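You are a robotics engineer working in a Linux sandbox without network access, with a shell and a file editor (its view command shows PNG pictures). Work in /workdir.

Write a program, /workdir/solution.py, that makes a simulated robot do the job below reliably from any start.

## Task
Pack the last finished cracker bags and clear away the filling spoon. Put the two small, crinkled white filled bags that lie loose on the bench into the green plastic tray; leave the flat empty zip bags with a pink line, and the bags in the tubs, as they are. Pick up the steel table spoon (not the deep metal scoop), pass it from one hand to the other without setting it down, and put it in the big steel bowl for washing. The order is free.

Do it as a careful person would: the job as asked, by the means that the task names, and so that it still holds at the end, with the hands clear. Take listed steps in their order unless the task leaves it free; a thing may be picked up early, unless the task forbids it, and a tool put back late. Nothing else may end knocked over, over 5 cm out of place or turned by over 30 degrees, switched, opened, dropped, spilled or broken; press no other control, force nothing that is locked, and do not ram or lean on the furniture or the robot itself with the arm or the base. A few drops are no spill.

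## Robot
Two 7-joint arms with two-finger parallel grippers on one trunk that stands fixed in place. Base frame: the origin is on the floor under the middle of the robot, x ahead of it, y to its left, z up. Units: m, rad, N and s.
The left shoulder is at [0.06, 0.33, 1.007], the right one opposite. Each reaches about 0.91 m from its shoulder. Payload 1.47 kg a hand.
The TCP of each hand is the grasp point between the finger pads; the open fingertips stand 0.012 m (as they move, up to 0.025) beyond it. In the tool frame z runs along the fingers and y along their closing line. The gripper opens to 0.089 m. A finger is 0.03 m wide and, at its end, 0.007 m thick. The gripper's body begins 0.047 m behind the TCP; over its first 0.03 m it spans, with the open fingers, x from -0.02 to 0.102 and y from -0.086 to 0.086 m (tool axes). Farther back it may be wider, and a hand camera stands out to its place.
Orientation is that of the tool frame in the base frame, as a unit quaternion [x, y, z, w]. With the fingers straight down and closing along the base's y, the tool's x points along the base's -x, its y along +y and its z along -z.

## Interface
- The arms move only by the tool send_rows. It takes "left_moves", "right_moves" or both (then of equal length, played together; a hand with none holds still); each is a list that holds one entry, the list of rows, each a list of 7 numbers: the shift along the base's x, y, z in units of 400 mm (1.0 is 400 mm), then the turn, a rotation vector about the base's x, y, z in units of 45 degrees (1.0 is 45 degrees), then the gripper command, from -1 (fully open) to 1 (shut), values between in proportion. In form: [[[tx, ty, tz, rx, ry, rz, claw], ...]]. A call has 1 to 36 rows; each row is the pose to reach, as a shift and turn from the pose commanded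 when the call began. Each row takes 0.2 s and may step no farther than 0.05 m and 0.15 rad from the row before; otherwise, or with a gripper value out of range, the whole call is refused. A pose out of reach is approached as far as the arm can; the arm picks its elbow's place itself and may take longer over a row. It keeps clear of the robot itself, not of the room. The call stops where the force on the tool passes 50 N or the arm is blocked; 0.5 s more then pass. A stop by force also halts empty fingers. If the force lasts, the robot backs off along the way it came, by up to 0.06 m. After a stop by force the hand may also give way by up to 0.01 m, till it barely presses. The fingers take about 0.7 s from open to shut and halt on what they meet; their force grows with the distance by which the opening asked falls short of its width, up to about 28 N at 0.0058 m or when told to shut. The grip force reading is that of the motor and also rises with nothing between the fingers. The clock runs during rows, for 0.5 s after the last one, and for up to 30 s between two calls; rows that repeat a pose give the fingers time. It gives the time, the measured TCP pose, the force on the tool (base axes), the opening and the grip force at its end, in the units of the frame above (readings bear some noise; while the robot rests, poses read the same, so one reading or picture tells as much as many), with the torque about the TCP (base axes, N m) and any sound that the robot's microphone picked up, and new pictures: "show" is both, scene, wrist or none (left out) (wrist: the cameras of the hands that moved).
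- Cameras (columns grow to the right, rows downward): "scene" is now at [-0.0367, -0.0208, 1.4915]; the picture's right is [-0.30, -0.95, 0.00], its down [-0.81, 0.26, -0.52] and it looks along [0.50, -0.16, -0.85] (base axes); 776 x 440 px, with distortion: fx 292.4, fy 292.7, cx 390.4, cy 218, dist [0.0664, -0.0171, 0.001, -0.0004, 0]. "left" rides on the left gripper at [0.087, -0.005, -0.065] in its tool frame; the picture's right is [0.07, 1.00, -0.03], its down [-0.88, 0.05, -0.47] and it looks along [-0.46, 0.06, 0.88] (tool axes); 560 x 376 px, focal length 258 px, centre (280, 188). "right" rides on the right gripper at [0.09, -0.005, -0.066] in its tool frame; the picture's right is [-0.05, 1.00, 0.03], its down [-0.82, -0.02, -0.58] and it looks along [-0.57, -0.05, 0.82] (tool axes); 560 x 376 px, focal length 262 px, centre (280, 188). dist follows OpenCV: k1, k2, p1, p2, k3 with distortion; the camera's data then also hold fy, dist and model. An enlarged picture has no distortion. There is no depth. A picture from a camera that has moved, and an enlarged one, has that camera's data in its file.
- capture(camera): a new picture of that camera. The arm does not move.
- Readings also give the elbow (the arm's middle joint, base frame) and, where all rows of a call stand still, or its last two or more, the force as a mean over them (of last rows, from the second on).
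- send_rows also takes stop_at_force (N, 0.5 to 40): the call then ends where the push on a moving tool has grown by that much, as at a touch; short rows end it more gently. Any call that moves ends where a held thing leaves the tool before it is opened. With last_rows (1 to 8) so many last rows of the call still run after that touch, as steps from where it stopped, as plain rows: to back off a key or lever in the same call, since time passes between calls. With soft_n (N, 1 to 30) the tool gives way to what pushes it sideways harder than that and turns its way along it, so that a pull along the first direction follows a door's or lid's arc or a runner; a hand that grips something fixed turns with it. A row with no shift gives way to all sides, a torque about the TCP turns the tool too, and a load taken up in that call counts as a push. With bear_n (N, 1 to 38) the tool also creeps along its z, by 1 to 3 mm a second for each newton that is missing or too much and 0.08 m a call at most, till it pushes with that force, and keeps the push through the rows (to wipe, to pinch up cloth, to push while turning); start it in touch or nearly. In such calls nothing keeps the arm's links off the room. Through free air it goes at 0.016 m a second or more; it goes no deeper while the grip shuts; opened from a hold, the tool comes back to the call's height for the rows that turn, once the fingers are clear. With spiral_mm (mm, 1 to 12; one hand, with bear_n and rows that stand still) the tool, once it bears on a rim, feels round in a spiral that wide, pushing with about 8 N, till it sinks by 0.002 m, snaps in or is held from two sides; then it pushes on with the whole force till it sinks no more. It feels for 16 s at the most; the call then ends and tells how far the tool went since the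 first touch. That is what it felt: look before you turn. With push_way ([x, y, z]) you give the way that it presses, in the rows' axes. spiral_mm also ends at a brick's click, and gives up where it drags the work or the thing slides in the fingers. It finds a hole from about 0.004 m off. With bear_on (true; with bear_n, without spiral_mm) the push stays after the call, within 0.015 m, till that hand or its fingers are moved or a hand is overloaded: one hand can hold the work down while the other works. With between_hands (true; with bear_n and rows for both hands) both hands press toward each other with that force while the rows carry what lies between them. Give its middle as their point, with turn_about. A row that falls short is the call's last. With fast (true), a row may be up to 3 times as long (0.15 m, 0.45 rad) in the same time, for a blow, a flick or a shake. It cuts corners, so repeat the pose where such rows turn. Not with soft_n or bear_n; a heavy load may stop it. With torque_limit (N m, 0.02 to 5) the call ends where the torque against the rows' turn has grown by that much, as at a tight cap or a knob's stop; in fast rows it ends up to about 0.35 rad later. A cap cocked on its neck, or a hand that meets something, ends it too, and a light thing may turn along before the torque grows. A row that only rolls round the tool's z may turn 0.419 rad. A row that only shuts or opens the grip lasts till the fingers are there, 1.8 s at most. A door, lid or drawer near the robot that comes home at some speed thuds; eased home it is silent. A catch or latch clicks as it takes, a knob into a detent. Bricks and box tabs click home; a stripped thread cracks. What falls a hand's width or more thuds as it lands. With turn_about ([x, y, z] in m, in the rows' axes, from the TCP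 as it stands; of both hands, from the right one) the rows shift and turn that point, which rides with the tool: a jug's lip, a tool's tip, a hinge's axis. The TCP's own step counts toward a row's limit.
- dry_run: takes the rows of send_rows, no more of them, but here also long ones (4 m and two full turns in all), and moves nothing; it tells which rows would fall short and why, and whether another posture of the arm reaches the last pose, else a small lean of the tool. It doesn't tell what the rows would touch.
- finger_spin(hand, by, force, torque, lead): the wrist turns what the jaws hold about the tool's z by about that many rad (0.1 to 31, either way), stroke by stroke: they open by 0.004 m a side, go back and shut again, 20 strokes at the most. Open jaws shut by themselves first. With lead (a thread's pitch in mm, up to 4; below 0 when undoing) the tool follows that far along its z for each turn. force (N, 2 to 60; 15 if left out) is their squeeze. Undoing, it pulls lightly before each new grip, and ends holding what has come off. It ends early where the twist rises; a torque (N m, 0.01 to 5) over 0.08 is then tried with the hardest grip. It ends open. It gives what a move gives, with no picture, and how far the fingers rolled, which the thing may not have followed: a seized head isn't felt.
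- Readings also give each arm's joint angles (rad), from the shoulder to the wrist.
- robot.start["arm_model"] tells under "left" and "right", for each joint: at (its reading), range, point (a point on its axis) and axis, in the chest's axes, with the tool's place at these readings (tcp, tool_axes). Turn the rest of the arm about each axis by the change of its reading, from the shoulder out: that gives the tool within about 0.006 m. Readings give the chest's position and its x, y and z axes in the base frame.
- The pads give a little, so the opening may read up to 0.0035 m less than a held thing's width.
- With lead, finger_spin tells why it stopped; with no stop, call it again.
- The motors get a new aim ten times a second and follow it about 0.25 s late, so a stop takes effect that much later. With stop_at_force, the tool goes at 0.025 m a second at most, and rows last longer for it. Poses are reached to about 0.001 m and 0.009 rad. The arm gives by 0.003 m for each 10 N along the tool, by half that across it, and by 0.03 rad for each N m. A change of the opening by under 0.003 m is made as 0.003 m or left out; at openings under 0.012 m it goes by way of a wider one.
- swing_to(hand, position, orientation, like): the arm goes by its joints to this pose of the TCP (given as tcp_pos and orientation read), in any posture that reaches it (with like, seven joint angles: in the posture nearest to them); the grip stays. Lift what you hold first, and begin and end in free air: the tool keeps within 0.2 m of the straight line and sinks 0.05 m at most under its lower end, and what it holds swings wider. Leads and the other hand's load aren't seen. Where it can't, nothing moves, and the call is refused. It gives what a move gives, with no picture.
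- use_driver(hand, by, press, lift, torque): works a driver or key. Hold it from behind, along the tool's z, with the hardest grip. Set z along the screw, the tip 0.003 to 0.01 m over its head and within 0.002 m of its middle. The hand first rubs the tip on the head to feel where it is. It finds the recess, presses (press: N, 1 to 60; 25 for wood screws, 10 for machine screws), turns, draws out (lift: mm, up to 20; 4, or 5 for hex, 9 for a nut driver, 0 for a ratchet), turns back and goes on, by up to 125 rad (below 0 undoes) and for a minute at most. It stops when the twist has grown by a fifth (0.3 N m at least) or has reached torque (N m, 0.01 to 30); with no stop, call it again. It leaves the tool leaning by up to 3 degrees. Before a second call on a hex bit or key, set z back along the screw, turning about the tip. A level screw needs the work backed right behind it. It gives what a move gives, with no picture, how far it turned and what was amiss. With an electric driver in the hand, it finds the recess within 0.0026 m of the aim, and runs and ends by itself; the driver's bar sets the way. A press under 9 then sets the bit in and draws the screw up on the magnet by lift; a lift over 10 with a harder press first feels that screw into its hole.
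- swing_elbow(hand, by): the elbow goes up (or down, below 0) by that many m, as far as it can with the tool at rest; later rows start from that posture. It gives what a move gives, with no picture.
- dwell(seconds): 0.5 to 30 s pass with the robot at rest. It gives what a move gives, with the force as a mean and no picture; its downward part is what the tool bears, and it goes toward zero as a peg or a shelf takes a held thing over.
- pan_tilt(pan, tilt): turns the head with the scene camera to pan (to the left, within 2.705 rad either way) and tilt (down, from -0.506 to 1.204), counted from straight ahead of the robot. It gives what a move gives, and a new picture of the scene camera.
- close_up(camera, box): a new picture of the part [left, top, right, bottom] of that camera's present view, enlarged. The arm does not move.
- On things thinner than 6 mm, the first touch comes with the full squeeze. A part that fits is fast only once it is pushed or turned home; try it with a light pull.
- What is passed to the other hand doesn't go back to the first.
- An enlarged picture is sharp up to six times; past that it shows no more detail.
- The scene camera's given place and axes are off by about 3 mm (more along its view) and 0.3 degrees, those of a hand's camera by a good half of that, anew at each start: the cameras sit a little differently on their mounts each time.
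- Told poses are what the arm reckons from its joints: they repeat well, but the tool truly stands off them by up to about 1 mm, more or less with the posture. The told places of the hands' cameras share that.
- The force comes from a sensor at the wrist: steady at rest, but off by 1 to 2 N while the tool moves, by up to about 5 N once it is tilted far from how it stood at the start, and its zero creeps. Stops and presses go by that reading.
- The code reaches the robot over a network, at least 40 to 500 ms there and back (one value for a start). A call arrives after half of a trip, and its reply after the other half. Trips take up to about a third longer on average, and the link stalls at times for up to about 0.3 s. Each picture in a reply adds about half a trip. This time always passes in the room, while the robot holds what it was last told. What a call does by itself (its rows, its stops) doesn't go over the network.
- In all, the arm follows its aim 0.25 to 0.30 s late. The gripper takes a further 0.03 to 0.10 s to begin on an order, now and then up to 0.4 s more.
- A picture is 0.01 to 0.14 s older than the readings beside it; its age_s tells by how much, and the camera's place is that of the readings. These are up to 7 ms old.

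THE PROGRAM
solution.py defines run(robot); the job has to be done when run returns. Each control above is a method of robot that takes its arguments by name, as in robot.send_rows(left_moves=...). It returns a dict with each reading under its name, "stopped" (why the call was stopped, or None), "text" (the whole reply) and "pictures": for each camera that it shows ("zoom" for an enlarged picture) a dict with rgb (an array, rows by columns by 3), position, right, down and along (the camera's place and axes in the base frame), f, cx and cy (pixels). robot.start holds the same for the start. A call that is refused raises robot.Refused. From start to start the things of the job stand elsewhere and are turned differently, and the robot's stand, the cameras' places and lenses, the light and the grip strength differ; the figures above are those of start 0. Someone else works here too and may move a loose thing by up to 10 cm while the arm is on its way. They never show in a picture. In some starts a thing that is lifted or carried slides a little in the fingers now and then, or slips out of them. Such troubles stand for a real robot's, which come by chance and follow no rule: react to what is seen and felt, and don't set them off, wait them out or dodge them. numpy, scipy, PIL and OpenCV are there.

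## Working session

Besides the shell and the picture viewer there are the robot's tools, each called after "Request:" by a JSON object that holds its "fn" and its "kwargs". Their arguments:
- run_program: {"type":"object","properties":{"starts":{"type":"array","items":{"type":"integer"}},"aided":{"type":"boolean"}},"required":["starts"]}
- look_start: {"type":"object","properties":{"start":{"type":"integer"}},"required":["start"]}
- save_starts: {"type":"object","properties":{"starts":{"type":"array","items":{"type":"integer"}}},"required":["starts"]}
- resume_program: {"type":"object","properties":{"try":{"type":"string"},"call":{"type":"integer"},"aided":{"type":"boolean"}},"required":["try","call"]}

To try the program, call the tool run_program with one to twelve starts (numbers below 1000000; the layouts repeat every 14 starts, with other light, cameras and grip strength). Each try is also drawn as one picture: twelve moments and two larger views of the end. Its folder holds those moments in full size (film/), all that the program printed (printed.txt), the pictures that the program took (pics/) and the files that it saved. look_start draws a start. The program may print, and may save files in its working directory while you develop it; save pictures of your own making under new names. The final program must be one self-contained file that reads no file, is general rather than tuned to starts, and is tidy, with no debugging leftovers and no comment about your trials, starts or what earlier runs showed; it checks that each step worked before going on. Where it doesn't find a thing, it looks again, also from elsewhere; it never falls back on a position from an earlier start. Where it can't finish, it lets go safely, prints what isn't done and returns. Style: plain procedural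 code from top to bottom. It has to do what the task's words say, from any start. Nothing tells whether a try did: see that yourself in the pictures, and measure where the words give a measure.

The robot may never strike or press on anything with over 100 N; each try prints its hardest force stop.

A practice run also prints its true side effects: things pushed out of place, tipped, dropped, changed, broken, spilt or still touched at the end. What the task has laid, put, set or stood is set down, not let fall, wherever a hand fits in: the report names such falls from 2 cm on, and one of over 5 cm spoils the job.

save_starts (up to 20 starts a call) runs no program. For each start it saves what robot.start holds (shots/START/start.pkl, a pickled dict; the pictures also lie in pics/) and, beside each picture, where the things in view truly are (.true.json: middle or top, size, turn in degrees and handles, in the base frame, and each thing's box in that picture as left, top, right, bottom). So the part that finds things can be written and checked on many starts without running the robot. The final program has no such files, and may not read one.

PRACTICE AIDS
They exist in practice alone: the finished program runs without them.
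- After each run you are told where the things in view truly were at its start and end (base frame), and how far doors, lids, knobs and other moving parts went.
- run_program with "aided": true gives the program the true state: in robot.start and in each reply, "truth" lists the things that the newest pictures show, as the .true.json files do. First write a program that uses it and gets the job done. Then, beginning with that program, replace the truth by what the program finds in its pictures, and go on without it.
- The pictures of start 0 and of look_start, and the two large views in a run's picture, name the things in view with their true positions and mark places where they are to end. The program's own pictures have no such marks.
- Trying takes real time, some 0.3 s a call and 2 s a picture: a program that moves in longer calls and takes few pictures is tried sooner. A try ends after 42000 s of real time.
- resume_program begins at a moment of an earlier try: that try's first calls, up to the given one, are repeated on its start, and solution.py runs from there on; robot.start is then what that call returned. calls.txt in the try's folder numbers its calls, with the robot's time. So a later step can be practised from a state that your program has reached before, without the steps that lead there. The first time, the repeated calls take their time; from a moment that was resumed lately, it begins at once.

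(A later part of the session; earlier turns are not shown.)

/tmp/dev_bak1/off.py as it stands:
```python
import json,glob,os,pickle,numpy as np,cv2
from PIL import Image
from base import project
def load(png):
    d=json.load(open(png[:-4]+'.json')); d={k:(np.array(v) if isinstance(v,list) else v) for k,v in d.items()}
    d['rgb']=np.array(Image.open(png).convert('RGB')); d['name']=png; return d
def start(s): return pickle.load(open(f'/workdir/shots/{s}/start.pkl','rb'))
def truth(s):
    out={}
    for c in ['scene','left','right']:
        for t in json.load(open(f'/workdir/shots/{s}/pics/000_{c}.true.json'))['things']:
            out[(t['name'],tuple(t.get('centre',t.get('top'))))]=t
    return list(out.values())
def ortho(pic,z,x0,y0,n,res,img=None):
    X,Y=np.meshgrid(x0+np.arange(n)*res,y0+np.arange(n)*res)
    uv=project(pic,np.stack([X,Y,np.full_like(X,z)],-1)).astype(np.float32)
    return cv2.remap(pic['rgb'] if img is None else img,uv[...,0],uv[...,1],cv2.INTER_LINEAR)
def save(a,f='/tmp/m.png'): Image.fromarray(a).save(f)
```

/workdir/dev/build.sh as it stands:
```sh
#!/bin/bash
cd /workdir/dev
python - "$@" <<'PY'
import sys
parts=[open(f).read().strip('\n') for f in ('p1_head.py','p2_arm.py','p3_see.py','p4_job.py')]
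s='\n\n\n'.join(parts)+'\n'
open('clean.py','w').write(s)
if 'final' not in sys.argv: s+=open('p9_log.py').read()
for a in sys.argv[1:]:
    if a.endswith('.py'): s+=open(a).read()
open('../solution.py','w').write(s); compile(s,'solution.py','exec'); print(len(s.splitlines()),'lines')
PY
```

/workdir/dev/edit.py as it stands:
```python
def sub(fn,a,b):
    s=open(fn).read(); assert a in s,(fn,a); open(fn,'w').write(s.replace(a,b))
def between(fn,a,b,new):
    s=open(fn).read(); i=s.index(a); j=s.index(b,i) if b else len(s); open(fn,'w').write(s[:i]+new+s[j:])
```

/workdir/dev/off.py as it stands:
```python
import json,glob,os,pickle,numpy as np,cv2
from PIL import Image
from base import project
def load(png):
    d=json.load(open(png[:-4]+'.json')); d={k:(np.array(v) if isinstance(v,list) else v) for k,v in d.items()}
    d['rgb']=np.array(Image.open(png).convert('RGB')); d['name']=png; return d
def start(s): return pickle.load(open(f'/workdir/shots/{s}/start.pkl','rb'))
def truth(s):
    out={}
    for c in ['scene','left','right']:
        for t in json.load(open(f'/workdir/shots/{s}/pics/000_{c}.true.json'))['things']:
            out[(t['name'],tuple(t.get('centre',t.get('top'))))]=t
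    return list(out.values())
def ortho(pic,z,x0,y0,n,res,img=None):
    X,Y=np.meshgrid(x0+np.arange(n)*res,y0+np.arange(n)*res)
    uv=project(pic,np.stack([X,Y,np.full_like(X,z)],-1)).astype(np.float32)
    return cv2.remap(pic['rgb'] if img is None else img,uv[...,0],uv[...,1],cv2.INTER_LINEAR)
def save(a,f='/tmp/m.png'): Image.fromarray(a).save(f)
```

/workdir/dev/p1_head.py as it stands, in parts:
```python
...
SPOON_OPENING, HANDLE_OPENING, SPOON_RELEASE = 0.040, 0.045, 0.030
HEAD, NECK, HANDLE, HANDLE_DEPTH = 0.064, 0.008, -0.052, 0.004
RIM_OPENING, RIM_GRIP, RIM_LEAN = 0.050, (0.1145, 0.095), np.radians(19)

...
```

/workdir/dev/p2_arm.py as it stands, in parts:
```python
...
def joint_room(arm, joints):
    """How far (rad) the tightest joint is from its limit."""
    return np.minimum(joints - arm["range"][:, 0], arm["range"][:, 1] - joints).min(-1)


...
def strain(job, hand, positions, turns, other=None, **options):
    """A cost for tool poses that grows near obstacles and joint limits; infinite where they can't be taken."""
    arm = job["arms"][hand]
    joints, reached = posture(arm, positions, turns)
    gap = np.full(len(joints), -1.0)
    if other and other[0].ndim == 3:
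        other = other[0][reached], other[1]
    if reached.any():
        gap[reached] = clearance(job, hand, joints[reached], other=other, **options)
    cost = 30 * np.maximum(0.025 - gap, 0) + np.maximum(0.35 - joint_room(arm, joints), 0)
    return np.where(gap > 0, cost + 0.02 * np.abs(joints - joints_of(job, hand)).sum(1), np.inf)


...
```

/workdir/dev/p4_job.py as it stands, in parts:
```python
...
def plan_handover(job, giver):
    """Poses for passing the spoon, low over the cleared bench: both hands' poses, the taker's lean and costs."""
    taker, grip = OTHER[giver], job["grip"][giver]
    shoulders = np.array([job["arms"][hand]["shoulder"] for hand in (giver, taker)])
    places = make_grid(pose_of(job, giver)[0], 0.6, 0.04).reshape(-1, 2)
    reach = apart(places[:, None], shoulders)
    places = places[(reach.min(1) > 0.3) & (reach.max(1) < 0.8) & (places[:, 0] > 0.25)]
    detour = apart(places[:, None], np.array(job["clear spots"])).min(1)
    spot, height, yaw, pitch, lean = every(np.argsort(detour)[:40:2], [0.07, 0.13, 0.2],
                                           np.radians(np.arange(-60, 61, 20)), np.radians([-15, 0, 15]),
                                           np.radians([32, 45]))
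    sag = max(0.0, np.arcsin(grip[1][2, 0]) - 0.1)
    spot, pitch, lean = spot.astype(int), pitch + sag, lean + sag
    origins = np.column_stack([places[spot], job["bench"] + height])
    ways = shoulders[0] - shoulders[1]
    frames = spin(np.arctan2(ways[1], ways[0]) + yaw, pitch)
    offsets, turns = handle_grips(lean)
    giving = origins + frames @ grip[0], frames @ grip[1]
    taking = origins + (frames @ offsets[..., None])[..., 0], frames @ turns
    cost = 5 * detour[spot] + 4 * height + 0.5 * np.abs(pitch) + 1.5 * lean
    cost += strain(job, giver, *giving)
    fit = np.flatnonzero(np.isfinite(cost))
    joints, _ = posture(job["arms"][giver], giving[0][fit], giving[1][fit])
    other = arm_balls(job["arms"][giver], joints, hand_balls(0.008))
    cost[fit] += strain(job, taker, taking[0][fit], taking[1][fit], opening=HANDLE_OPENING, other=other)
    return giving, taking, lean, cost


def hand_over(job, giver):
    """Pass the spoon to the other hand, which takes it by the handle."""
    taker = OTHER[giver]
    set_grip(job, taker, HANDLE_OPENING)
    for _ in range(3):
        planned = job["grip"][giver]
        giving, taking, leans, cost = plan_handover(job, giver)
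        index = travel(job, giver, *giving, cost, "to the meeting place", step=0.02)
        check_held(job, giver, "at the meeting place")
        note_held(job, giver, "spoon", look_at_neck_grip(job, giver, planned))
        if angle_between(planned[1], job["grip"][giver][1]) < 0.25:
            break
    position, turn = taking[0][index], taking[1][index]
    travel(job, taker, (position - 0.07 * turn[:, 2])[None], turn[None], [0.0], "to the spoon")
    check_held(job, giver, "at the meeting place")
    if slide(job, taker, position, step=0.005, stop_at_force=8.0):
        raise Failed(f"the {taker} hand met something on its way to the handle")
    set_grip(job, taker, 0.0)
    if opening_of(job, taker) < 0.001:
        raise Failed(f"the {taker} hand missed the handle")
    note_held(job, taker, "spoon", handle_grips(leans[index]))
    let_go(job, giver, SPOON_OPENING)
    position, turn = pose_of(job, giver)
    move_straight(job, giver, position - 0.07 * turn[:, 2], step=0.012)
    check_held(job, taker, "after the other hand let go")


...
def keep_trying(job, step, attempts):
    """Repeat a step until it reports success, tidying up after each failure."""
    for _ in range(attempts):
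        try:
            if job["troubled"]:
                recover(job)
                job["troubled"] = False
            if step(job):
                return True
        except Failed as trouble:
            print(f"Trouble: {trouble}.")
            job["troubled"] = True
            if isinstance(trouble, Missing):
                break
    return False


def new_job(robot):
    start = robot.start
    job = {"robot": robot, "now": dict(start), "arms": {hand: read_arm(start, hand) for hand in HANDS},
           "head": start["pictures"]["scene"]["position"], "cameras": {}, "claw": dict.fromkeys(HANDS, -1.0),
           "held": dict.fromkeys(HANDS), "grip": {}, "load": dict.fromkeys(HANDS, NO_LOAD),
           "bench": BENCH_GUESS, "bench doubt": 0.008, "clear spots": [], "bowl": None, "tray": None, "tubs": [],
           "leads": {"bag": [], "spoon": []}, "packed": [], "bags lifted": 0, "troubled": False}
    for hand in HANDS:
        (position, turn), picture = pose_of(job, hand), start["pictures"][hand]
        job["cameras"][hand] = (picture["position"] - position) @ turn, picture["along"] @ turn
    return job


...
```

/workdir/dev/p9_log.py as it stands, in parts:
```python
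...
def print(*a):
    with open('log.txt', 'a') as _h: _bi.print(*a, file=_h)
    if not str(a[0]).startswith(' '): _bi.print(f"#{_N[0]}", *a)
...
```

```bash
cd /workdir/dev && python - <<'E'
from edit import *
J='p4_job.py'
sub(J,'''    cost[fit] += strain(job, taker, taking[0][fit], taking[1][fit], opening=HANDLE_OPENING, other=other)
''','''    for back in (0.0, STAND_OFF):
        positions = taking[0][fit] - back * taking[1][fit, :, 2]
        cost[fit] += strain(job, taker, positions, taking[1][fit], opening=HANDLE_OPENING, other=other)
''')
s=open(J).read().replace('position - 0.07 * turn[:, 2]','position - STAND_OFF * turn[:, 2]'); open(J,'w').write(s)
sub('p1_head.py','RIM_OPENING, RIM_GRIP','STAND_OFF = 0.07\nRIM_OPENING, RIM_GRIP')
sub('p2_arm.py','''    """A cost for tool poses that grows near obstacles and joint limits; infinite where they can't be taken."""
''','''    """A cost for tool poses that grows near obstacles and joint limits; infinite where they can't be taken.

    When the same trouble keeps coming back, the costs are scattered so that other poses get their turn.
    """
''')
sub('p2_arm.py','''    return np.where(gap > 0, cost''','''    cost += 0.3 * job["repeats"] * np.random.default_rng(job["repeats"]).random(len(cost))
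    return np.where(gap > 0, cost''')
sub(J,'''    for _ in range(attempts):
        try:
            if job["troubled"]''','''    troubles, job["repeats"] = [], 0
    for _ in range(attempts):
        try:
            if job["troubled"]''')
sub(J,'''            job["troubled"] = True
''','''            job["troubled"], job["repeats"] = True, troubles.count(str(trouble))
            troubles.append(str(trouble))
''')
sub(J,'"troubled": False}','"troubled": False, "repeats": 0}')
E
export OMP_NUM_THREADS=1 OPENBLAS_NUM_THREADS=1; ./build.sh && ( (python mock.py -l 0 3; rm -f log.txt; EARLY=0.06 python mock.py 2) > /tmp/a.txt 2>&1 & SAG=35 python mock.py 7 3 10 > /tmp/b.txt 2>&1; wait); cat /tmp/a.txt /tmp/b.txt | grep -v "  bag" | cut -c1-170 | head -40
```

```text
1395 lines
#0 start 0
#89 cpu 5.7
#89 start 3
#179 cpu 5.9
start 2
  handover right n 896 cost 1.41 at [0.365, -0.071, 0.811] h 0.097 lean 32 giver z [-0.0, -0.0, -1.0] taker z [0.46, -0.26, -0.85] 0.7s
   !! unreachable left [0.311, -0.04, 0.965] [-0.13, -0.82, 1.17, 2.54, 0.87, 0.6, 3.06]
   !! unreachable left [0.311, -0.04, 0.989] [-0.12, -0.85, 1.1, 2.5, 0.83, 0.68, 3.07]
   !! unreachable left [0.311, -0.04, 1.013] [-0.11, -0.87, 1.04, 2.46, 0.79, 0.75, 3.08]
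  bowl left tool z [0.03, -0.17, -0.98] spoon centre h 0.063 ends [-0.017, 0.096, 0.089] [0.011, -0.065, 0.033] gap [0.02]
  rows 662 min gap -0.022 ['keep_trying', 'clear_spoon', 'hand_over', 'let_go', 'set_grip', 'set_grip'] 6.0s
start 7
  handover right n 1298 cost 2.41 at [0.448, -0.006, 0.81] h 0.098 lean 61 giver z [-0.03, -0.09, -1.0] taker z [-0.18, -0.5, -0.85] 0.6s
  bowl left tool z [0.21, -0.37, -0.9] spoon centre h 0.067 ends [-0.048, 0.083, 0.113] [0.024, -0.042, 0.019] gap [0.017]
  rows 670 min gap -0.022 ['keep_trying', 'clear_spoon', 'hand_over', 'let_go', 'set_grip', 'set_grip'] 6.1s
start 3
  handover right n 1020 cost 2.47 at [0.351, -0.282, 0.826] h 0.098 lean 61 giver z [-0.06, -0.08, -1.0] taker z [-0.34, -0.41, -0.85] 0.7s
  bowl left tool z [-0.4, -0.15, -0.9] spoon centre h 0.067 ends [0.091, 0.033, 0.113] [-0.045, -0.016, 0.019] gap [0.017]
  rows 626 min gap -0.022 ['keep_trying', 'clear_spoon', 'hand_over', 'let_go', 'set_grip', 'set_grip'] 5.7s
start 10
  handover left n 787 cost 4.01 at [0.383, 0.402, 0.83] h 0.101 lean 61 giver z [0.0, 0.35, -0.94] taker z [0.0, 0.73, -0.68] 0.4s
  trip to [0.389, 0.288, 0.829] tcp [[0.312, 0.98, 0.924], [0.312, 0.98, 0.924], [0.162, 0.683, 0.924], [0.332, 0.388, 0.924], [0.332, 0.388, 0.924]] turn 120 q [-0.56, -
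  bowl right tool z [-0.21, 0.37, -0.9] spoon centre h 0.067 ends [0.048, -0.083, 0.113] [-0.024, 0.042, 0.019] gap [0.017]
  rows 873 min gap -0.022 ['keep_trying', 'clear_spoon', 'hand_over', 'let_go', 'set_grip', 'set_grip'] 7.1s
```

```bash
cd /workdir/dev && export OMP_NUM_THREADS=1 OPENBLAS_NUM_THREADS=1; python mock.py -v 2 | sed -n '/handover/,$p' | cut -c1-170; python -c "
from off import start
print(start(0)['arm_model']['left']['range'])"
```

```text
  handover right n 896 cost 1.41 at [0.365, -0.071, 0.811] h 0.097 lean 32 giver z [-0.0, -0.0, -1.0] taker z [0.46, -0.26, -0.85] 0.7s
      right to the meeting place [0.365, -0.071, 0.811] z [-0.0, -0.0, -1.0] q [0.7, 0.0, 0.1, 2.5, -0.0, 0.6, 1.2] rank 0 gap [0.098]
      left to the spoon [0.279, -0.021, 0.852] z [0.5, -0.3, -0.8] q [-0.2, -0.6, 1.6, 2.7, 1.2, 0.2, 3.0] rank 0 gap [0.042]
        swing [-0.8, 0.1, 0.6, 0.0, 0.3, -0.0, -0.3] stray [-0.005, 0.003, 0.011] 0.022
      right to its resting place [0.355, -0.536, 1.127] z [-0.0, -0.0, -1.0] q [-0.6, -0.4, 0.0, 2.0, 0.0, 1.6, 0.4] rank 0 gap [0.119]
   !! unreachable left [0.311, -0.04, 0.965] [-0.13, -0.82, 1.17, 2.54, 0.87, 0.6, 3.06]
   !! unreachable left [0.311, -0.04, 0.989] [-0.12, -0.85, 1.1, 2.5, 0.83, 0.68, 3.07]
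   !! unreachable left [0.311, -0.04, 1.013] [-0.11, -0.87, 1.04, 2.46, 0.79, 0.75, 3.08]
      left to the bowl [0.393, 0.315, 0.967] z [0.0, -0.2, -1.0] q [-0.1, -0.5, 0.0, 2.5, 0.2, 1.1, 1.6] rank 0 gap [0.058]
  bowl left tool z [0.03, -0.17, -0.98] spoon centre h 0.063 ends [-0.017, 0.096, 0.089] [0.011, -0.065, 0.033] gap [0.02]
      left to its resting place [0.355, 0.536, 1.127] z [0.0, -0.0, -1.0] q [-0.2, -0.4, -0.3, 2.0, -0.1, 1.6, 0.6] rank 0 gap [0.12]
  rows 645 min gap -0.022 ['keep_trying', 'clear_spoon', 'hand_over', 'let_go', 'set_grip', 'set_grip'] 6.2s
[[-3.05433, 3.05433], [-2.02458, 2.05949], [-3.05433, 3.05433], [-0.05236, 3.15905], [-3.05433, 3.05433], [-1.65806, 3.10669], [-3.05433, 3.05433]]
```

```bash
cd /workdir/dev && python - <<'E'
from edit import *
sub('p2_arm.py','''    cost = 30 * np.maximum(0.025 - gap, 0) + np.maximum(0.35 - joint_room(arm, joints), 0)
''','''    straight_wrist = np.maximum(0.5 - np.abs(joints[:, 5]), 0)
    cost = 30 * np.maximum(0.025 - gap, 0) + np.maximum(0.35 - joint_room(arm, joints), 0) + straight_wrist
''')
E
export OMP_NUM_THREADS=1 OPENBLAS_NUM_THREADS=1; ./build.sh && (python mock.py 0 1 2 3 4 5 6 > /tmp/a.txt 2>&1 & python mock.py 7 8 9 10 11 12 13 > /tmp/b.txt 2>&1; wait); cat /tmp/a.txt /tmp/b.txt | grep -v "  bag\|handover\|  bowl\|trip" | cut -c1-50 | tr '\n' ' '; cat brief.py
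```

```text
1396 lines
start 0   rows 583 min gap -0.022 ['keep_trying', 'clear_s start 1   rows 687 min gap -0.022 ['keep_trying', 'clear_s start 2   rows 629 min gap -0.022 ['keep_trying', 'clear_s start 3   rows 603 min gap -0.022 ['keep_trying', 'clear_s start 4   rows 668 min gap -0.022 ['keep_trying', 'clear_s start 5   rows 612 min gap -0.022 ['keep_trying', 'clear_s start 6   rows 596 min gap -0.022 ['keep_trying', 'clear_s start 7   rows 662 min gap -0.022 ['keep_trying', 'clear_s start 8   rows 719 min gap -0.022 ['keep_trying', 'clear_s start 9   rows 609 min gap -0.022 ['keep_trying', 'clear_s start 10   rows 869 min gap -0.022 ['keep_trying', 'clear_s start 11   rows 824 min gap -0.022 ['keep_trying', 'clear_s start 12   rows 700 min gap -0.022 ['keep_trying', 'clear_s start 13   rows 655 min gap -0.022 ['keep_trying', 'clear_s import sys,re
for d in sys.argv[1:]:
    print('=====',d)
    last=''
    for l in open(d+'/log.txt'):
        l=l.rstrip()
        m=re.match(r'\s+#(\d+) ',l)
        if m:
            last=m.group(1)
            if 'STOP' in l and 'changed by as much' not in l: print(l[:330])
            continue
        if 'TRUTH' in l or 'set_bench' in l: continue
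        l=re.sub(r" \(\d+\.\ds\)","",l).replace("'",'').replace('held by: None, ','').replace('place: ','')
        print(last,l.strip()[:200])
```

Request:
{"fn": "run_program", "kwargs": {"starts": [14,15,16,17,18,19,20,21,22,23,24,25], "aided": true}}

```text
start 14: the program ran to its end; ended at 221 s after 88 calls; force stops 0; side effects: none; picture: runs/011_start14/film.png
truly, at the start (base frame, m): fresh cracker bag middle [0.439, -0.039, 0.733], turned 15.0 degrees; green tray top [0.894, -0.175, 0.727], turned -1.0 degrees; fresh cracker bag middle [0.545, -0.049, 0.733], turned -91.0 degrees; spoon middle [0.428, -0.177, 0.732], turned -13.0 degrees; mixing bowl top [0.393, 0.162, 0.727], turned -13.0 degrees; mixed cracker bag middle [0.569, 0.117, 0.888], turned -78.0 degrees; mixed cracker bag middle [0.589, 0.184, 0.911], turned -111.0 degrees; mixed cracker bag middle [0.627, 0.092, 0.92], turned 153.0 degrees; mixed cracker bag middle [0.626, 0.124, 0.911], turned -92.0 degrees; steel mixing bowl middle [0.393, 0.162, 0.785], turned -13.0 degrees; mixed cracker bag middle [0.632, 0.182, 0.917], turned -172.0 degrees; mixed cracker bag middle [0.598, 0.153, 0.863], turned -80.0 degrees; mixed cracker bag middle [0.581, 0.177, 0.854], turned -124.0 degrees; mixed cracker bag middle [0.613, 0.055, 0.876], turned -41.0 degrees; mixed cracker bag middle [0.635, 0.13, 0.892], turned 151.0 degrees; mixed cracker bag middle [0.58, 0.104, 0.823], turned -85.0 degrees
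truly, at the end (base frame, m): fresh cracker bag middle [0.798, -0.223, 0.735]; green tray top [0.894, -0.175, 0.727], turned -1.0 degrees; fresh cracker bag middle [0.837, -0.125, 0.735]; spoon middle [0.395, 0.189, 0.772], turned -95.0 degrees; mixing bowl top [0.393, 0.162, 0.727], turned -13.0 degrees
#88 cpu 48.9

start 15: the program ran to its end; ended at 260 s after 90 calls; force stops 0; side effects: none; picture: runs/011_start15/film.png
truly, at the start (base frame, m): fresh cracker bag middle [0.568, 0.039, 0.726], turned 59.0 degrees; green tray top [0.89, -0.469, 0.72], turned -36.0 degrees; fresh cracker bag middle [0.615, -0.069, 0.726], turned 119.0 degrees; spoon middle [0.43, -0.023, 0.725], turned 146.0 degrees; mixing bowl top [0.718, 0.225, 0.72], turned -59.0 degrees
truly, at the end (base frame, m): fresh cracker bag middle [0.868, -0.399, 0.728]; green tray top [0.89, -0.469, 0.72], turned -36.0 degrees; fresh cracker bag middle [0.792, -0.461, 0.729]; spoon middle [0.708, 0.242, 0.764], turned -59.0 degrees; mixing bowl top [0.718, 0.225, 0.72], turned -59.0 degrees
#90 cpu 47.6

start 16: the program ran to its end; ended at 333 s after 124 calls; force stops 0; side effects: none; picture: runs/011_start16/film.png
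truly, at the start (base frame, m): fresh cracker bag middle [0.489, 0.04, 0.724], turned 5.0 degrees; green tray top [0.932, -0.165, 0.718], turned 0.0 degrees; fresh cracker bag middle [0.535, -0.133, 0.724], turned 37.0 degrees; spoon middle [0.362, -0.06, 0.723], turned -118.0 degrees; mixing bowl top [0.404, 0.254, 0.718], turned 177.0 degrees; mixed cracker bag middle [0.601, 0.12, 0.88], turned -76.0 degrees; mixed cracker bag middle [0.62, 0.187, 0.902], turned -110.0 degrees; mixed cracker bag middle [0.658, 0.128, 0.902], turned -90.0 degrees; mixed cracker bag middle [0.66, 0.096, 0.911], turned 154.0 degrees; steel mixing bowl middle [0.404, 0.254, 0.776], turned 177.0 degrees; mixed cracker bag middle [0.612, 0.18, 0.845], turned -123.0 degrees; mixed cracker bag middle [0.63, 0.156, 0.854], turned -79.0 degrees; mixed cracker bag middle [0.662, 0.186, 0.908], turned -171.0 degrees; mixed cracker bag middle [0.647, 0.059, 0.867], turned -40.0 degrees; mixed cracker bag middle [0.613, 0.107, 0.815], turned -83.0 degrees; mixed cracker bag middle [0.653, 0.14, 0.834], turned 177.0 degrees
truly, at the end (base frame, m): fresh cracker bag middle [0.841, -0.216, 0.727]; green tray top [0.932, -0.165, 0.718], turned 0.0 degrees; fresh cracker bag middle [0.842, -0.121, 0.727]; spoon middle [0.399, 0.279, 0.762], turned -84.0 degrees; mixing bowl top [0.404, 0.252, 0.718], turned 177.0 degrees
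truly, parts that move: kitchen scale tare button slides from 0 (shut) to 2 (open) mm: -0 at the start, -0 to -0 on the way, -0 at the end
#83 Trouble: the left hand met something on its way to the handle.
#124 cpu 58.2

start 17: the program ran to its end; ended at 269 s after 92 calls; force stops 0; side effects: none; picture: runs/011_start17/film.png
truly, at the start (base frame, m): fresh cracker bag middle [0.364, -0.172, 0.737], turned 52.0 degrees; green tray top [0.933, -0.309, 0.731], turned -177.0 degrees; fresh cracker bag middle [0.483, -0.198, 0.737], turned 85.0 degrees; spoon middle [0.352, -0.273, 0.736], turned 9.0 degrees; mixing bowl top [0.347, 0.083, 0.731], turned 99.0 degrees; mixed cracker bag middle [0.536, 0.056, 0.915], turned -115.0 degrees; mixed cracker bag middle [0.578, 0.051, 0.921], turned -176.0 degrees; mixed cracker bag middle [0.511, -0.009, 0.893], turned -81.0 degrees; mixed cracker bag middle [0.569, -0.006, 0.915], turned -95.0 degrees; mixed cracker bag middle [0.568, -0.038, 0.924], turned 150.0 degrees; mixed cracker bag middle [0.527, 0.05, 0.858], turned -128.0 degrees; mixed cracker bag middle [0.543, 0.024, 0.867], turned -83.0 degrees; mixed cracker bag middle [0.607, 0.094, 0.894], turned -172.0 degrees; mixed cracker bag middle [0.661, 0.024, 0.939], turned -6.0 degrees; mixed cracker bag middle [0.618, -0.031, 0.914], turned -1.0 degrees; mixed cracker bag middle [0.639, 0.051, 0.898], turned 13.0 degrees
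truly, at the end (base frame, m): fresh cracker bag middle [0.88, -0.352, 0.74]; green tray top [0.933, -0.309, 0.731], turned -177.0 degrees; fresh cracker bag middle [0.908, -0.257, 0.74]; spoon middle [0.352, 0.11, 0.775], turned -101.0 degrees; mixing bowl top [0.347, 0.083, 0.731], turned 99.0 degrees
truly, parts that move: kitchen scale tare button slides from 0 (shut) to 2 (open) mm: -0 at the start, -0 to -0 on the way, -0 at the end
#92 cpu 47.8

start 18: the program ran to its end; ended at 233 s after 90 calls; force stops 0; side effects: none; picture: runs/011_start18/film.png
truly, at the start (base frame, m): fresh cracker bag middle [0.338, -0.017, 0.733], turned -60.0 degrees; green tray top [0.911, -0.127, 0.727], turned -5.0 degrees; fresh cracker bag middle [0.558, -0.033, 0.733], turned 89.0 degrees; spoon middle [0.42, -0.106, 0.732], turned -180.0 degrees; mixing bowl top [0.393, 0.199, 0.727], turned 4.0 degrees; mixed cracker bag middle [0.573, 0.157, 0.888], turned -77.0 degrees; mixed cracker bag middle [0.593, 0.224, 0.911], turned -111.0 degrees; mixed cracker bag middle [0.631, 0.132, 0.92], turned 154.0 degrees; mixed cracker bag middle [0.631, 0.164, 0.911], turned -91.0 degrees; steel mixing bowl middle [0.393, 0.199, 0.785], turned 4.0 degrees; mixed cracker bag middle [0.635, 0.222, 0.917], turned -172.0 degrees; mixed cracker bag middle [0.602, 0.193, 0.863], turned -79.0 degrees; mixed cracker bag middle [0.585, 0.217, 0.854], turned -124.0 degrees; mixed cracker bag middle [0.64, 0.17, 0.892], turned 152.0 degrees; mixed cracker bag middle [0.618, 0.096, 0.876], turned -41.0 degrees; mixed cracker bag middle [0.584, 0.144, 0.824], turned -84.0 degrees
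truly, at the end (base frame, m): fresh cracker bag middle [0.846, -0.17, 0.736]; green tray top [0.911, -0.127, 0.727], turned -5.0 degrees; fresh cracker bag middle [0.826, -0.075, 0.736]; spoon middle [0.404, 0.209, 0.772], turned -140.0 degrees; mixing bowl top [0.393, 0.198, 0.727], turned 4.0 degrees; kitchen scale tare button middle [0.509, 0.499, 0.742], slid to -0.0 (shut 0.0, open 0.002); pink bowl middle [0.625, 0.498, 0.783], turned -25.0 degrees
truly, parts that move: kitchen scale tare button slides from 0 (shut) to 2 (open) mm: -0 at the start, -0 to -0 on the way, -0 at the end
#90 cpu 47.7

start 19: the program ran to its end; ended at 229 s after 91 calls; force stops 0; side effects: none; picture: runs/011_start19/film.png
truly, at the start (base frame, m): fresh cracker bag middle [0.368, -0.048, 0.726], turned 135.0 degrees; green tray top [0.893, -0.125, 0.72], turned 0.0 degrees; fresh cracker bag middle [0.524, -0.03, 0.726], turned 90.0 degrees; spoon middle [0.392, -0.13, 0.725], turned 11.0 degrees; mixing bowl top [0.36, 0.207, 0.72], turned -5.0 degrees; mixed cracker bag middle [0.554, 0.228, 0.904], turned -109.0 degrees; mixed cracker bag middle [0.536, 0.161, 0.881], turned -76.0 degrees; mixed cracker bag middle [0.595, 0.137, 0.913], turned 155.0 degrees; mixed cracker bag middle [0.593, 0.169, 0.904], turned -90.0 degrees; mixed cracker bag middle [0.597, 0.227, 0.91], turned -170.0 degrees; mixed cracker bag middle [0.602, 0.175, 0.885], turned 153.0 degrees; mixed cracker bag middle [0.564, 0.197, 0.856], turned -78.0 degrees; mixed cracker bag middle [0.546, 0.221, 0.847], turned -122.0 degrees; mixed cracker bag middle [0.622, 0.272, 0.883], turned -166.0 degrees; mixed cracker bag middle [0.644, 0.149, 0.902], turned 4.0 degrees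; mixed cracker bag middle [0.682, 0.207, 0.928], turned -1.0 degrees
truly, at the end (base frame, m): fresh cracker bag middle [0.805, -0.173, 0.728]; green tray top [0.893, -0.125, 0.72], turned 0.0 degrees; fresh cracker bag middle [0.834, -0.08, 0.729]; spoon middle [0.365, 0.226, 0.767], turned -93.0 degrees; mixing bowl top [0.36, 0.205, 0.72], turned -5.0 degrees; mixed cracker bag middle [0.554, 0.228, 0.904], turned -109.0 degrees; pink bowl middle [0.611, 0.535, 0.776], turned 60.0 degrees; mixed cracker bag middle [0.597, 0.227, 0.91], turned -170.0 degrees; mixed cracker bag middle [0.622, 0.272, 0.883], turned -166.0 degrees
#91 cpu 48.2

start 20: the program ran to its end; ended at 223 s after 89 calls; force stops 0; side effects: none; picture: runs/011_start20/film.png
truly, at the start (base frame, m): fresh cracker bag middle [0.417, -0.203, 0.721], turned 17.0 degrees; green tray top [0.907, -0.269, 0.715], turned 176.0 degrees; fresh cracker bag middle [0.53, -0.255, 0.721], turned -90.0 degrees; spoon middle [0.33, -0.133, 0.72], turned -91.0 degrees; mixing bowl top [0.426, 0.15, 0.715], turned -7.0 degrees; mixed cracker bag middle [0.591, 0.055, 0.877], turned -83.0 degrees; mixed cracker bag middle [0.647, 0.024, 0.909], turned 147.0 degrees; mixed cracker bag middle [0.618, 0.12, 0.9], turned -117.0 degrees; mixed cracker bag middle [0.649, 0.056, 0.899], turned -97.0 degrees; steel mixing bowl middle [0.426, 0.15, 0.774], turned -7.0 degrees; mixed cracker bag middle [0.629, -0.011, 0.864], turned -47.0 degrees; mixed cracker bag middle [0.624, 0.088, 0.851], turned -85.0 degrees; mixed cracker bag middle [0.66, 0.113, 0.905], turned -178.0 degrees; mixed cracker bag middle [0.609, 0.114, 0.842], turned -130.0 degrees; mixed cracker bag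 middle [0.659, 0.061, 0.88], turned 145.0 degrees; mixed cracker bag middle [0.692, -0.03, 0.891], turned 54.0 degrees
truly, at the end (base frame, m): fresh cracker bag middle [0.812, -0.312, 0.724]; green tray top [0.907, -0.269, 0.715], turned 176.0 degrees; fresh cracker bag middle [0.819, -0.214, 0.724]; spoon middle [0.43, 0.159, 0.762], turned -100.0 degrees; mixing bowl top [0.425, 0.145, 0.715], turned -8.0 degrees
#89 cpu 47.1

start 21: the program ran to its end; ended at 264 s after 100 calls; force stops 0; side effects: none; picture: runs/011_start21/film.png
truly, at the start (base frame, m): fresh cracker bag middle [0.487, 0.094, 0.721], turned 61.0 degrees; green tray top [0.885, -0.372, 0.715], turned -34.0 degrees; fresh cracker bag middle [0.611, 0.022, 0.721], turned -127.0 degrees; spoon middle [0.445, 0.01, 0.72], turned -24.0 degrees; mixing bowl top [0.653, 0.285, 0.715], turned -38.0 degrees; mixed cracker bag middle [0.739, 0.119, 0.877], turned -118.0 degrees; mixed cracker bag middle [0.767, 0.062, 0.909], turned 113.0 degrees; steel mixing bowl middle [0.653, 0.285, 0.774], turned -38.0 degrees; mixed cracker bag middle [0.787, 0.087, 0.899], turned -132.0 degrees; mixed cracker bag middle [0.733, 0.043, 0.864], turned -81.0 degrees; mixed cracker bag middle [0.797, 0.157, 0.9], turned -151.0 degrees
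truly, at the end (base frame, m): fresh cracker bag middle [0.86, -0.297, 0.724]; green tray top [0.885, -0.372, 0.715], turned -34.0 degrees; fresh cracker bag middle [0.815, -0.377, 0.724]; spoon middle [0.647, 0.294, 0.759], turned -59.0 degrees; mixing bowl top [0.653, 0.284, 0.715], turned -38.0 degrees
#100 cpu 48.0

start 22: the program ran to its end; ended at 242 s after 95 calls; force stops 0; side effects: none; picture: runs/011_start22/film.png
truly, at the start (base frame, m): fresh cracker bag middle [0.446, 0.128, 0.735], turned 64.0 degrees; green tray top [0.799, -0.337, 0.729], turned -40.0 degrees; fresh cracker bag middle [0.514, -0.15, 0.735], turned 143.0 degrees; spoon middle [0.354, 0.008, 0.734], turned 117.0 degrees; mixing bowl top [0.65, 0.266, 0.729], turned -42.0 degrees; mixed cracker bag middle [0.727, 0.094, 0.89], turned -116.0 degrees; mixed cracker bag middle [0.723, 0.018, 0.878], turned -80.0 degrees; mixed cracker bag middle [0.757, 0.038, 0.922], turned 114.0 degrees; steel mixing bowl middle [0.65, 0.266, 0.787], turned -42.0 degrees; mixed cracker bag middle [0.777, 0.064, 0.913], turned -131.0 degrees
truly, at the end (base frame, m): fresh cracker bag middle [0.758, -0.24, 0.737]; green tray top [0.799, -0.337, 0.729], turned -40.0 degrees; fresh cracker bag middle [0.766, -0.38, 0.737]; spoon middle [0.637, 0.291, 0.774], turned -62.0 degrees; mixing bowl top [0.65, 0.266, 0.729], turned -42.0 degrees
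#95 cpu 47.5

start 23: the program ran to its end; ended at 214 s after 89 calls; force stops 0; side effects: none; picture: runs/011_start23/film.png
truly, at the start (base frame, m): fresh cracker bag middle [0.382, -0.052, 0.721], turned 66.0 degrees; green tray top [0.878, -0.164, 0.715], turned 3.0 degrees; fresh cracker bag middle [0.528, -0.058, 0.721], turned -88.0 degrees; spoon middle [0.394, -0.193, 0.72], turned -14.0 degrees; mixing bowl top [0.355, 0.149, 0.715], turned -8.0 degrees; mixed cracker bag middle [0.55, 0.173, 0.899], turned -107.0 degrees; mixed cracker bag middle [0.534, 0.105, 0.877], turned -74.0 degrees; mixed cracker bag middle [0.594, 0.083, 0.909], turned 157.0 degrees; mixed cracker bag middle [0.591, 0.116, 0.899], turned -88.0 degrees; mixed cracker bag middle [0.592, 0.173, 0.905], turned -168.0 degrees; mixed cracker bag middle [0.582, 0.046, 0.864], turned -37.0 degrees; mixed cracker bag middle [0.6, 0.122, 0.88], turned 155.0 degrees; mixed cracker bag middle [0.561, 0.142, 0.851], turned -76.0 degrees; mixed cracker bag middle [0.542, 0.166, 0.842], turned -120.0 degrees; mixed cracker bag middle [0.647, 0.038, 0.891], turned 63.0 degrees; mixed cracker bag middle [0.643, 0.097, 0.898], turned 6.0 degrees
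truly, at the end (base frame, m): fresh cracker bag middle [0.825, -0.215, 0.724]; green tray top [0.878, -0.164, 0.715], turned 3.0 degrees; fresh cracker bag middle [0.787, -0.116, 0.724]; spoon middle [0.361, 0.175, 0.76], turned -104.0 degrees; mixing bowl top [0.355, 0.149, 0.715], turned -8.0 degrees
#89 cpu 47.8

start 24: the program ran to its end; ended at 297 s after 107 calls; force stops 0; side effects: spoon was let fall 4 cm into its place; picture: runs/011_start24/film.png
truly, at the start (base frame, m): fresh cracker bag middle [0.228, 0.648, 0.739], turned 93.0 degrees; green tray top [0.581, 0.376, 0.733], turned -41.0 degrees; fresh cracker bag middle [0.368, 0.693, 0.739], turned 72.0 degrees; mixed cracker bag middle [0.552, 0.681, 0.909], turned 20.0 degrees; mixed cracker bag middle [0.563, 0.663, 0.87], turned 157.0 degrees; mixed cracker bag middle [0.544, 0.751, 0.927], turned 114.0 degrees; mixed cracker bag middle [0.511, 0.732, 0.882], turned -81.0 degrees; mixed cracker bag middle [0.589, 0.728, 0.916], turned -37.0 degrees; mixed cracker bag middle [0.632, 0.656, 0.913], turned 19.0 degrees; mixed cracker bag middle [0.619, 0.705, 0.926], turned 103.0 degrees; mixed cracker bag middle [0.564, 0.777, 0.917], turned -131.0 degrees; mixed cracker bag middle [0.516, 0.808, 0.895], turned -117.0 degrees; empty zip bag middle [0.445, 0.546, 0.73], its own corners [[0.41, 0.501, 0.73], [0.472, 0.496, 0.73], [0.479, 0.588, 0.731], [0.417, 0.593, 0.729]], 100% lying open; empty zip bag middle [0.449, 0.563, 0.731], its own corners [[0.424, 0.512, 0.731], [0.486, 0.519, 0.731], [0.474, 0.61, 0.731], [0.413, 0.603, 0.729]], 100% lying open; mixed cracker bag middle [0.582, 0.707, 0.844], turned 41.0 degrees; empty zip bag middle [0.46, 0.578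, 0.732], its own corners [[0.515, 0.562, 0.732], [0.497, 0.622, 0.732], [0.409, 0.595, 0.73], [0.427, 0.536, 0.732]], 100% lying open
truly, at the end (base frame, m): fresh cracker bag middle [0.549, 0.338, 0.742]; green tray top [0.581, 0.376, 0.733], turned -41.0 degrees; fresh cracker bag middle [0.606, 0.412, 0.742]; spoon middle [0.458, 1.003, 0.778], turned -124.0 degrees; mixing bowl top [0.439, 0.983, 0.733], turned -28.0 degrees; mixed cracker bag middle [0.552, 0.681, 0.909], turned 20.0 degrees; mixed cracker bag middle [0.563, 0.663, 0.87], turned 157.0 degrees; mixed cracker bag middle [0.544, 0.751, 0.927], turned 114.0 degrees; mixed cracker bag middle [0.511, 0.732, 0.882], turned -81.0 degrees; mixed cracker bag middle [0.589, 0.728, 0.916], turned -37.0 degrees; mixed cracker bag middle [0.632, 0.656, 0.913], turned 19.0 degrees; mixed cracker bag middle [0.619, 0.705, 0.926], turned 103.0 degrees; mixed cracker bag middle [0.516, 0.808, 0.895], turned -117.0 degrees; mixed cracker bag middle [0.582, 0.707, 0.844], turned 41.0 degrees; mixed cracker bag middle [0.656, 0.747, 0.941], turned -42.0 degrees; empty zip bag middle [0.445, 0.546, 0.73], its own corners [[0.41, 0.501, 0.73], [0.472, 0.496, 0.73], [0.479, 0.588, 0.731], [0.417, 0.593, 0.729]], 100% lying open
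#107 cpu 49.8

start 25: the program ran to its end; ended at 278 s after 104 calls; force stops 0; side effects: bag wad was pushed out of place; spoon was dropped, not set down; spoon was let fall 13 cm into its place; picture: runs/011_start25/film.png
truly, at the start (base frame, m): fresh cracker bag middle [0.446, 0.579, 0.74], turned -47.0 degrees; green tray top [0.705, 0.205, 0.734], turned -39.0 degrees; fresh cracker bag middle [0.488, 0.469, 0.74], turned -45.0 degrees; spoon middle [0.286, 0.53, 0.738], turned 45.0 degrees; mixing bowl top [0.542, 0.804, 0.734], turned -52.0 degrees; mixed cracker bag middle [0.657, 0.579, 0.927], turned 115.0 degrees; mixed cracker bag middle [0.624, 0.559, 0.883], turned -79.0 degrees; mixed cracker bag middle [0.667, 0.509, 0.91], turned 21.0 degrees; mixed cracker bag middle [0.627, 0.635, 0.895], turned -115.0 degrees; mixed cracker bag middle [0.677, 0.605, 0.918], turned -130.0 degrees; mixed cracker bag middle [0.703, 0.557, 0.916], turned -36.0 degrees; mixed cracker bag middle [0.679, 0.492, 0.87], turned 159.0 degrees; mixed cracker bag middle [0.689, 0.573, 0.878], turned -151.0 degrees; mixed cracker bag middle [0.628, 0.618, 0.83], turned -122.0 degrees; mixed cracker bag middle [0.672, 0.645, 0.87], turned -118.0 degrees; mixed cracker bag middle [0.724, 0.547, 0.895], turned -74.0 degrees
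truly, at the end (base frame, m): fresh cracker bag middle [0.675, 0.164, 0.742]; green tray top [0.705, 0.205, 0.734], turned -39.0 degrees; fresh cracker bag middle [0.744, 0.242, 0.742]; spoon middle [0.582, 0.806, 0.781], turned -144.0 degrees; mixing bowl top [0.548, 0.803, 0.734], turned -54.0 degrees; mixed cracker bag middle [0.657, 0.579, 0.927], turned 115.0 degrees; mixed cracker bag middle [0.624, 0.559, 0.883], turned -79.0 degrees; mixed cracker bag middle [0.627, 0.635, 0.895], turned -116.0 degrees; mixed cracker bag middle [0.667, 0.509, 0.91], turned 21.0 degrees; mixed cracker bag middle [0.677, 0.605, 0.918], turned -130.0 degrees; mixed cracker bag middle [0.703, 0.557, 0.916], turned -36.0 degrees; mixed cracker bag middle [0.633, 0.546, 0.832], turned -63.0 degrees; mixed cracker bag middle [0.679, 0.492, 0.87], turned 159.0 degrees; mixed cracker bag middle [0.628, 0.618, 0.83], turned -122.0 degrees; mixed cracker bag middle [0.684, 0.675, 0.918], turned -149.0 degrees; mixed cracker bag middle [0.672, 0.645, 0.87], turned -118.0 degrees
#104 cpu 48.4
```

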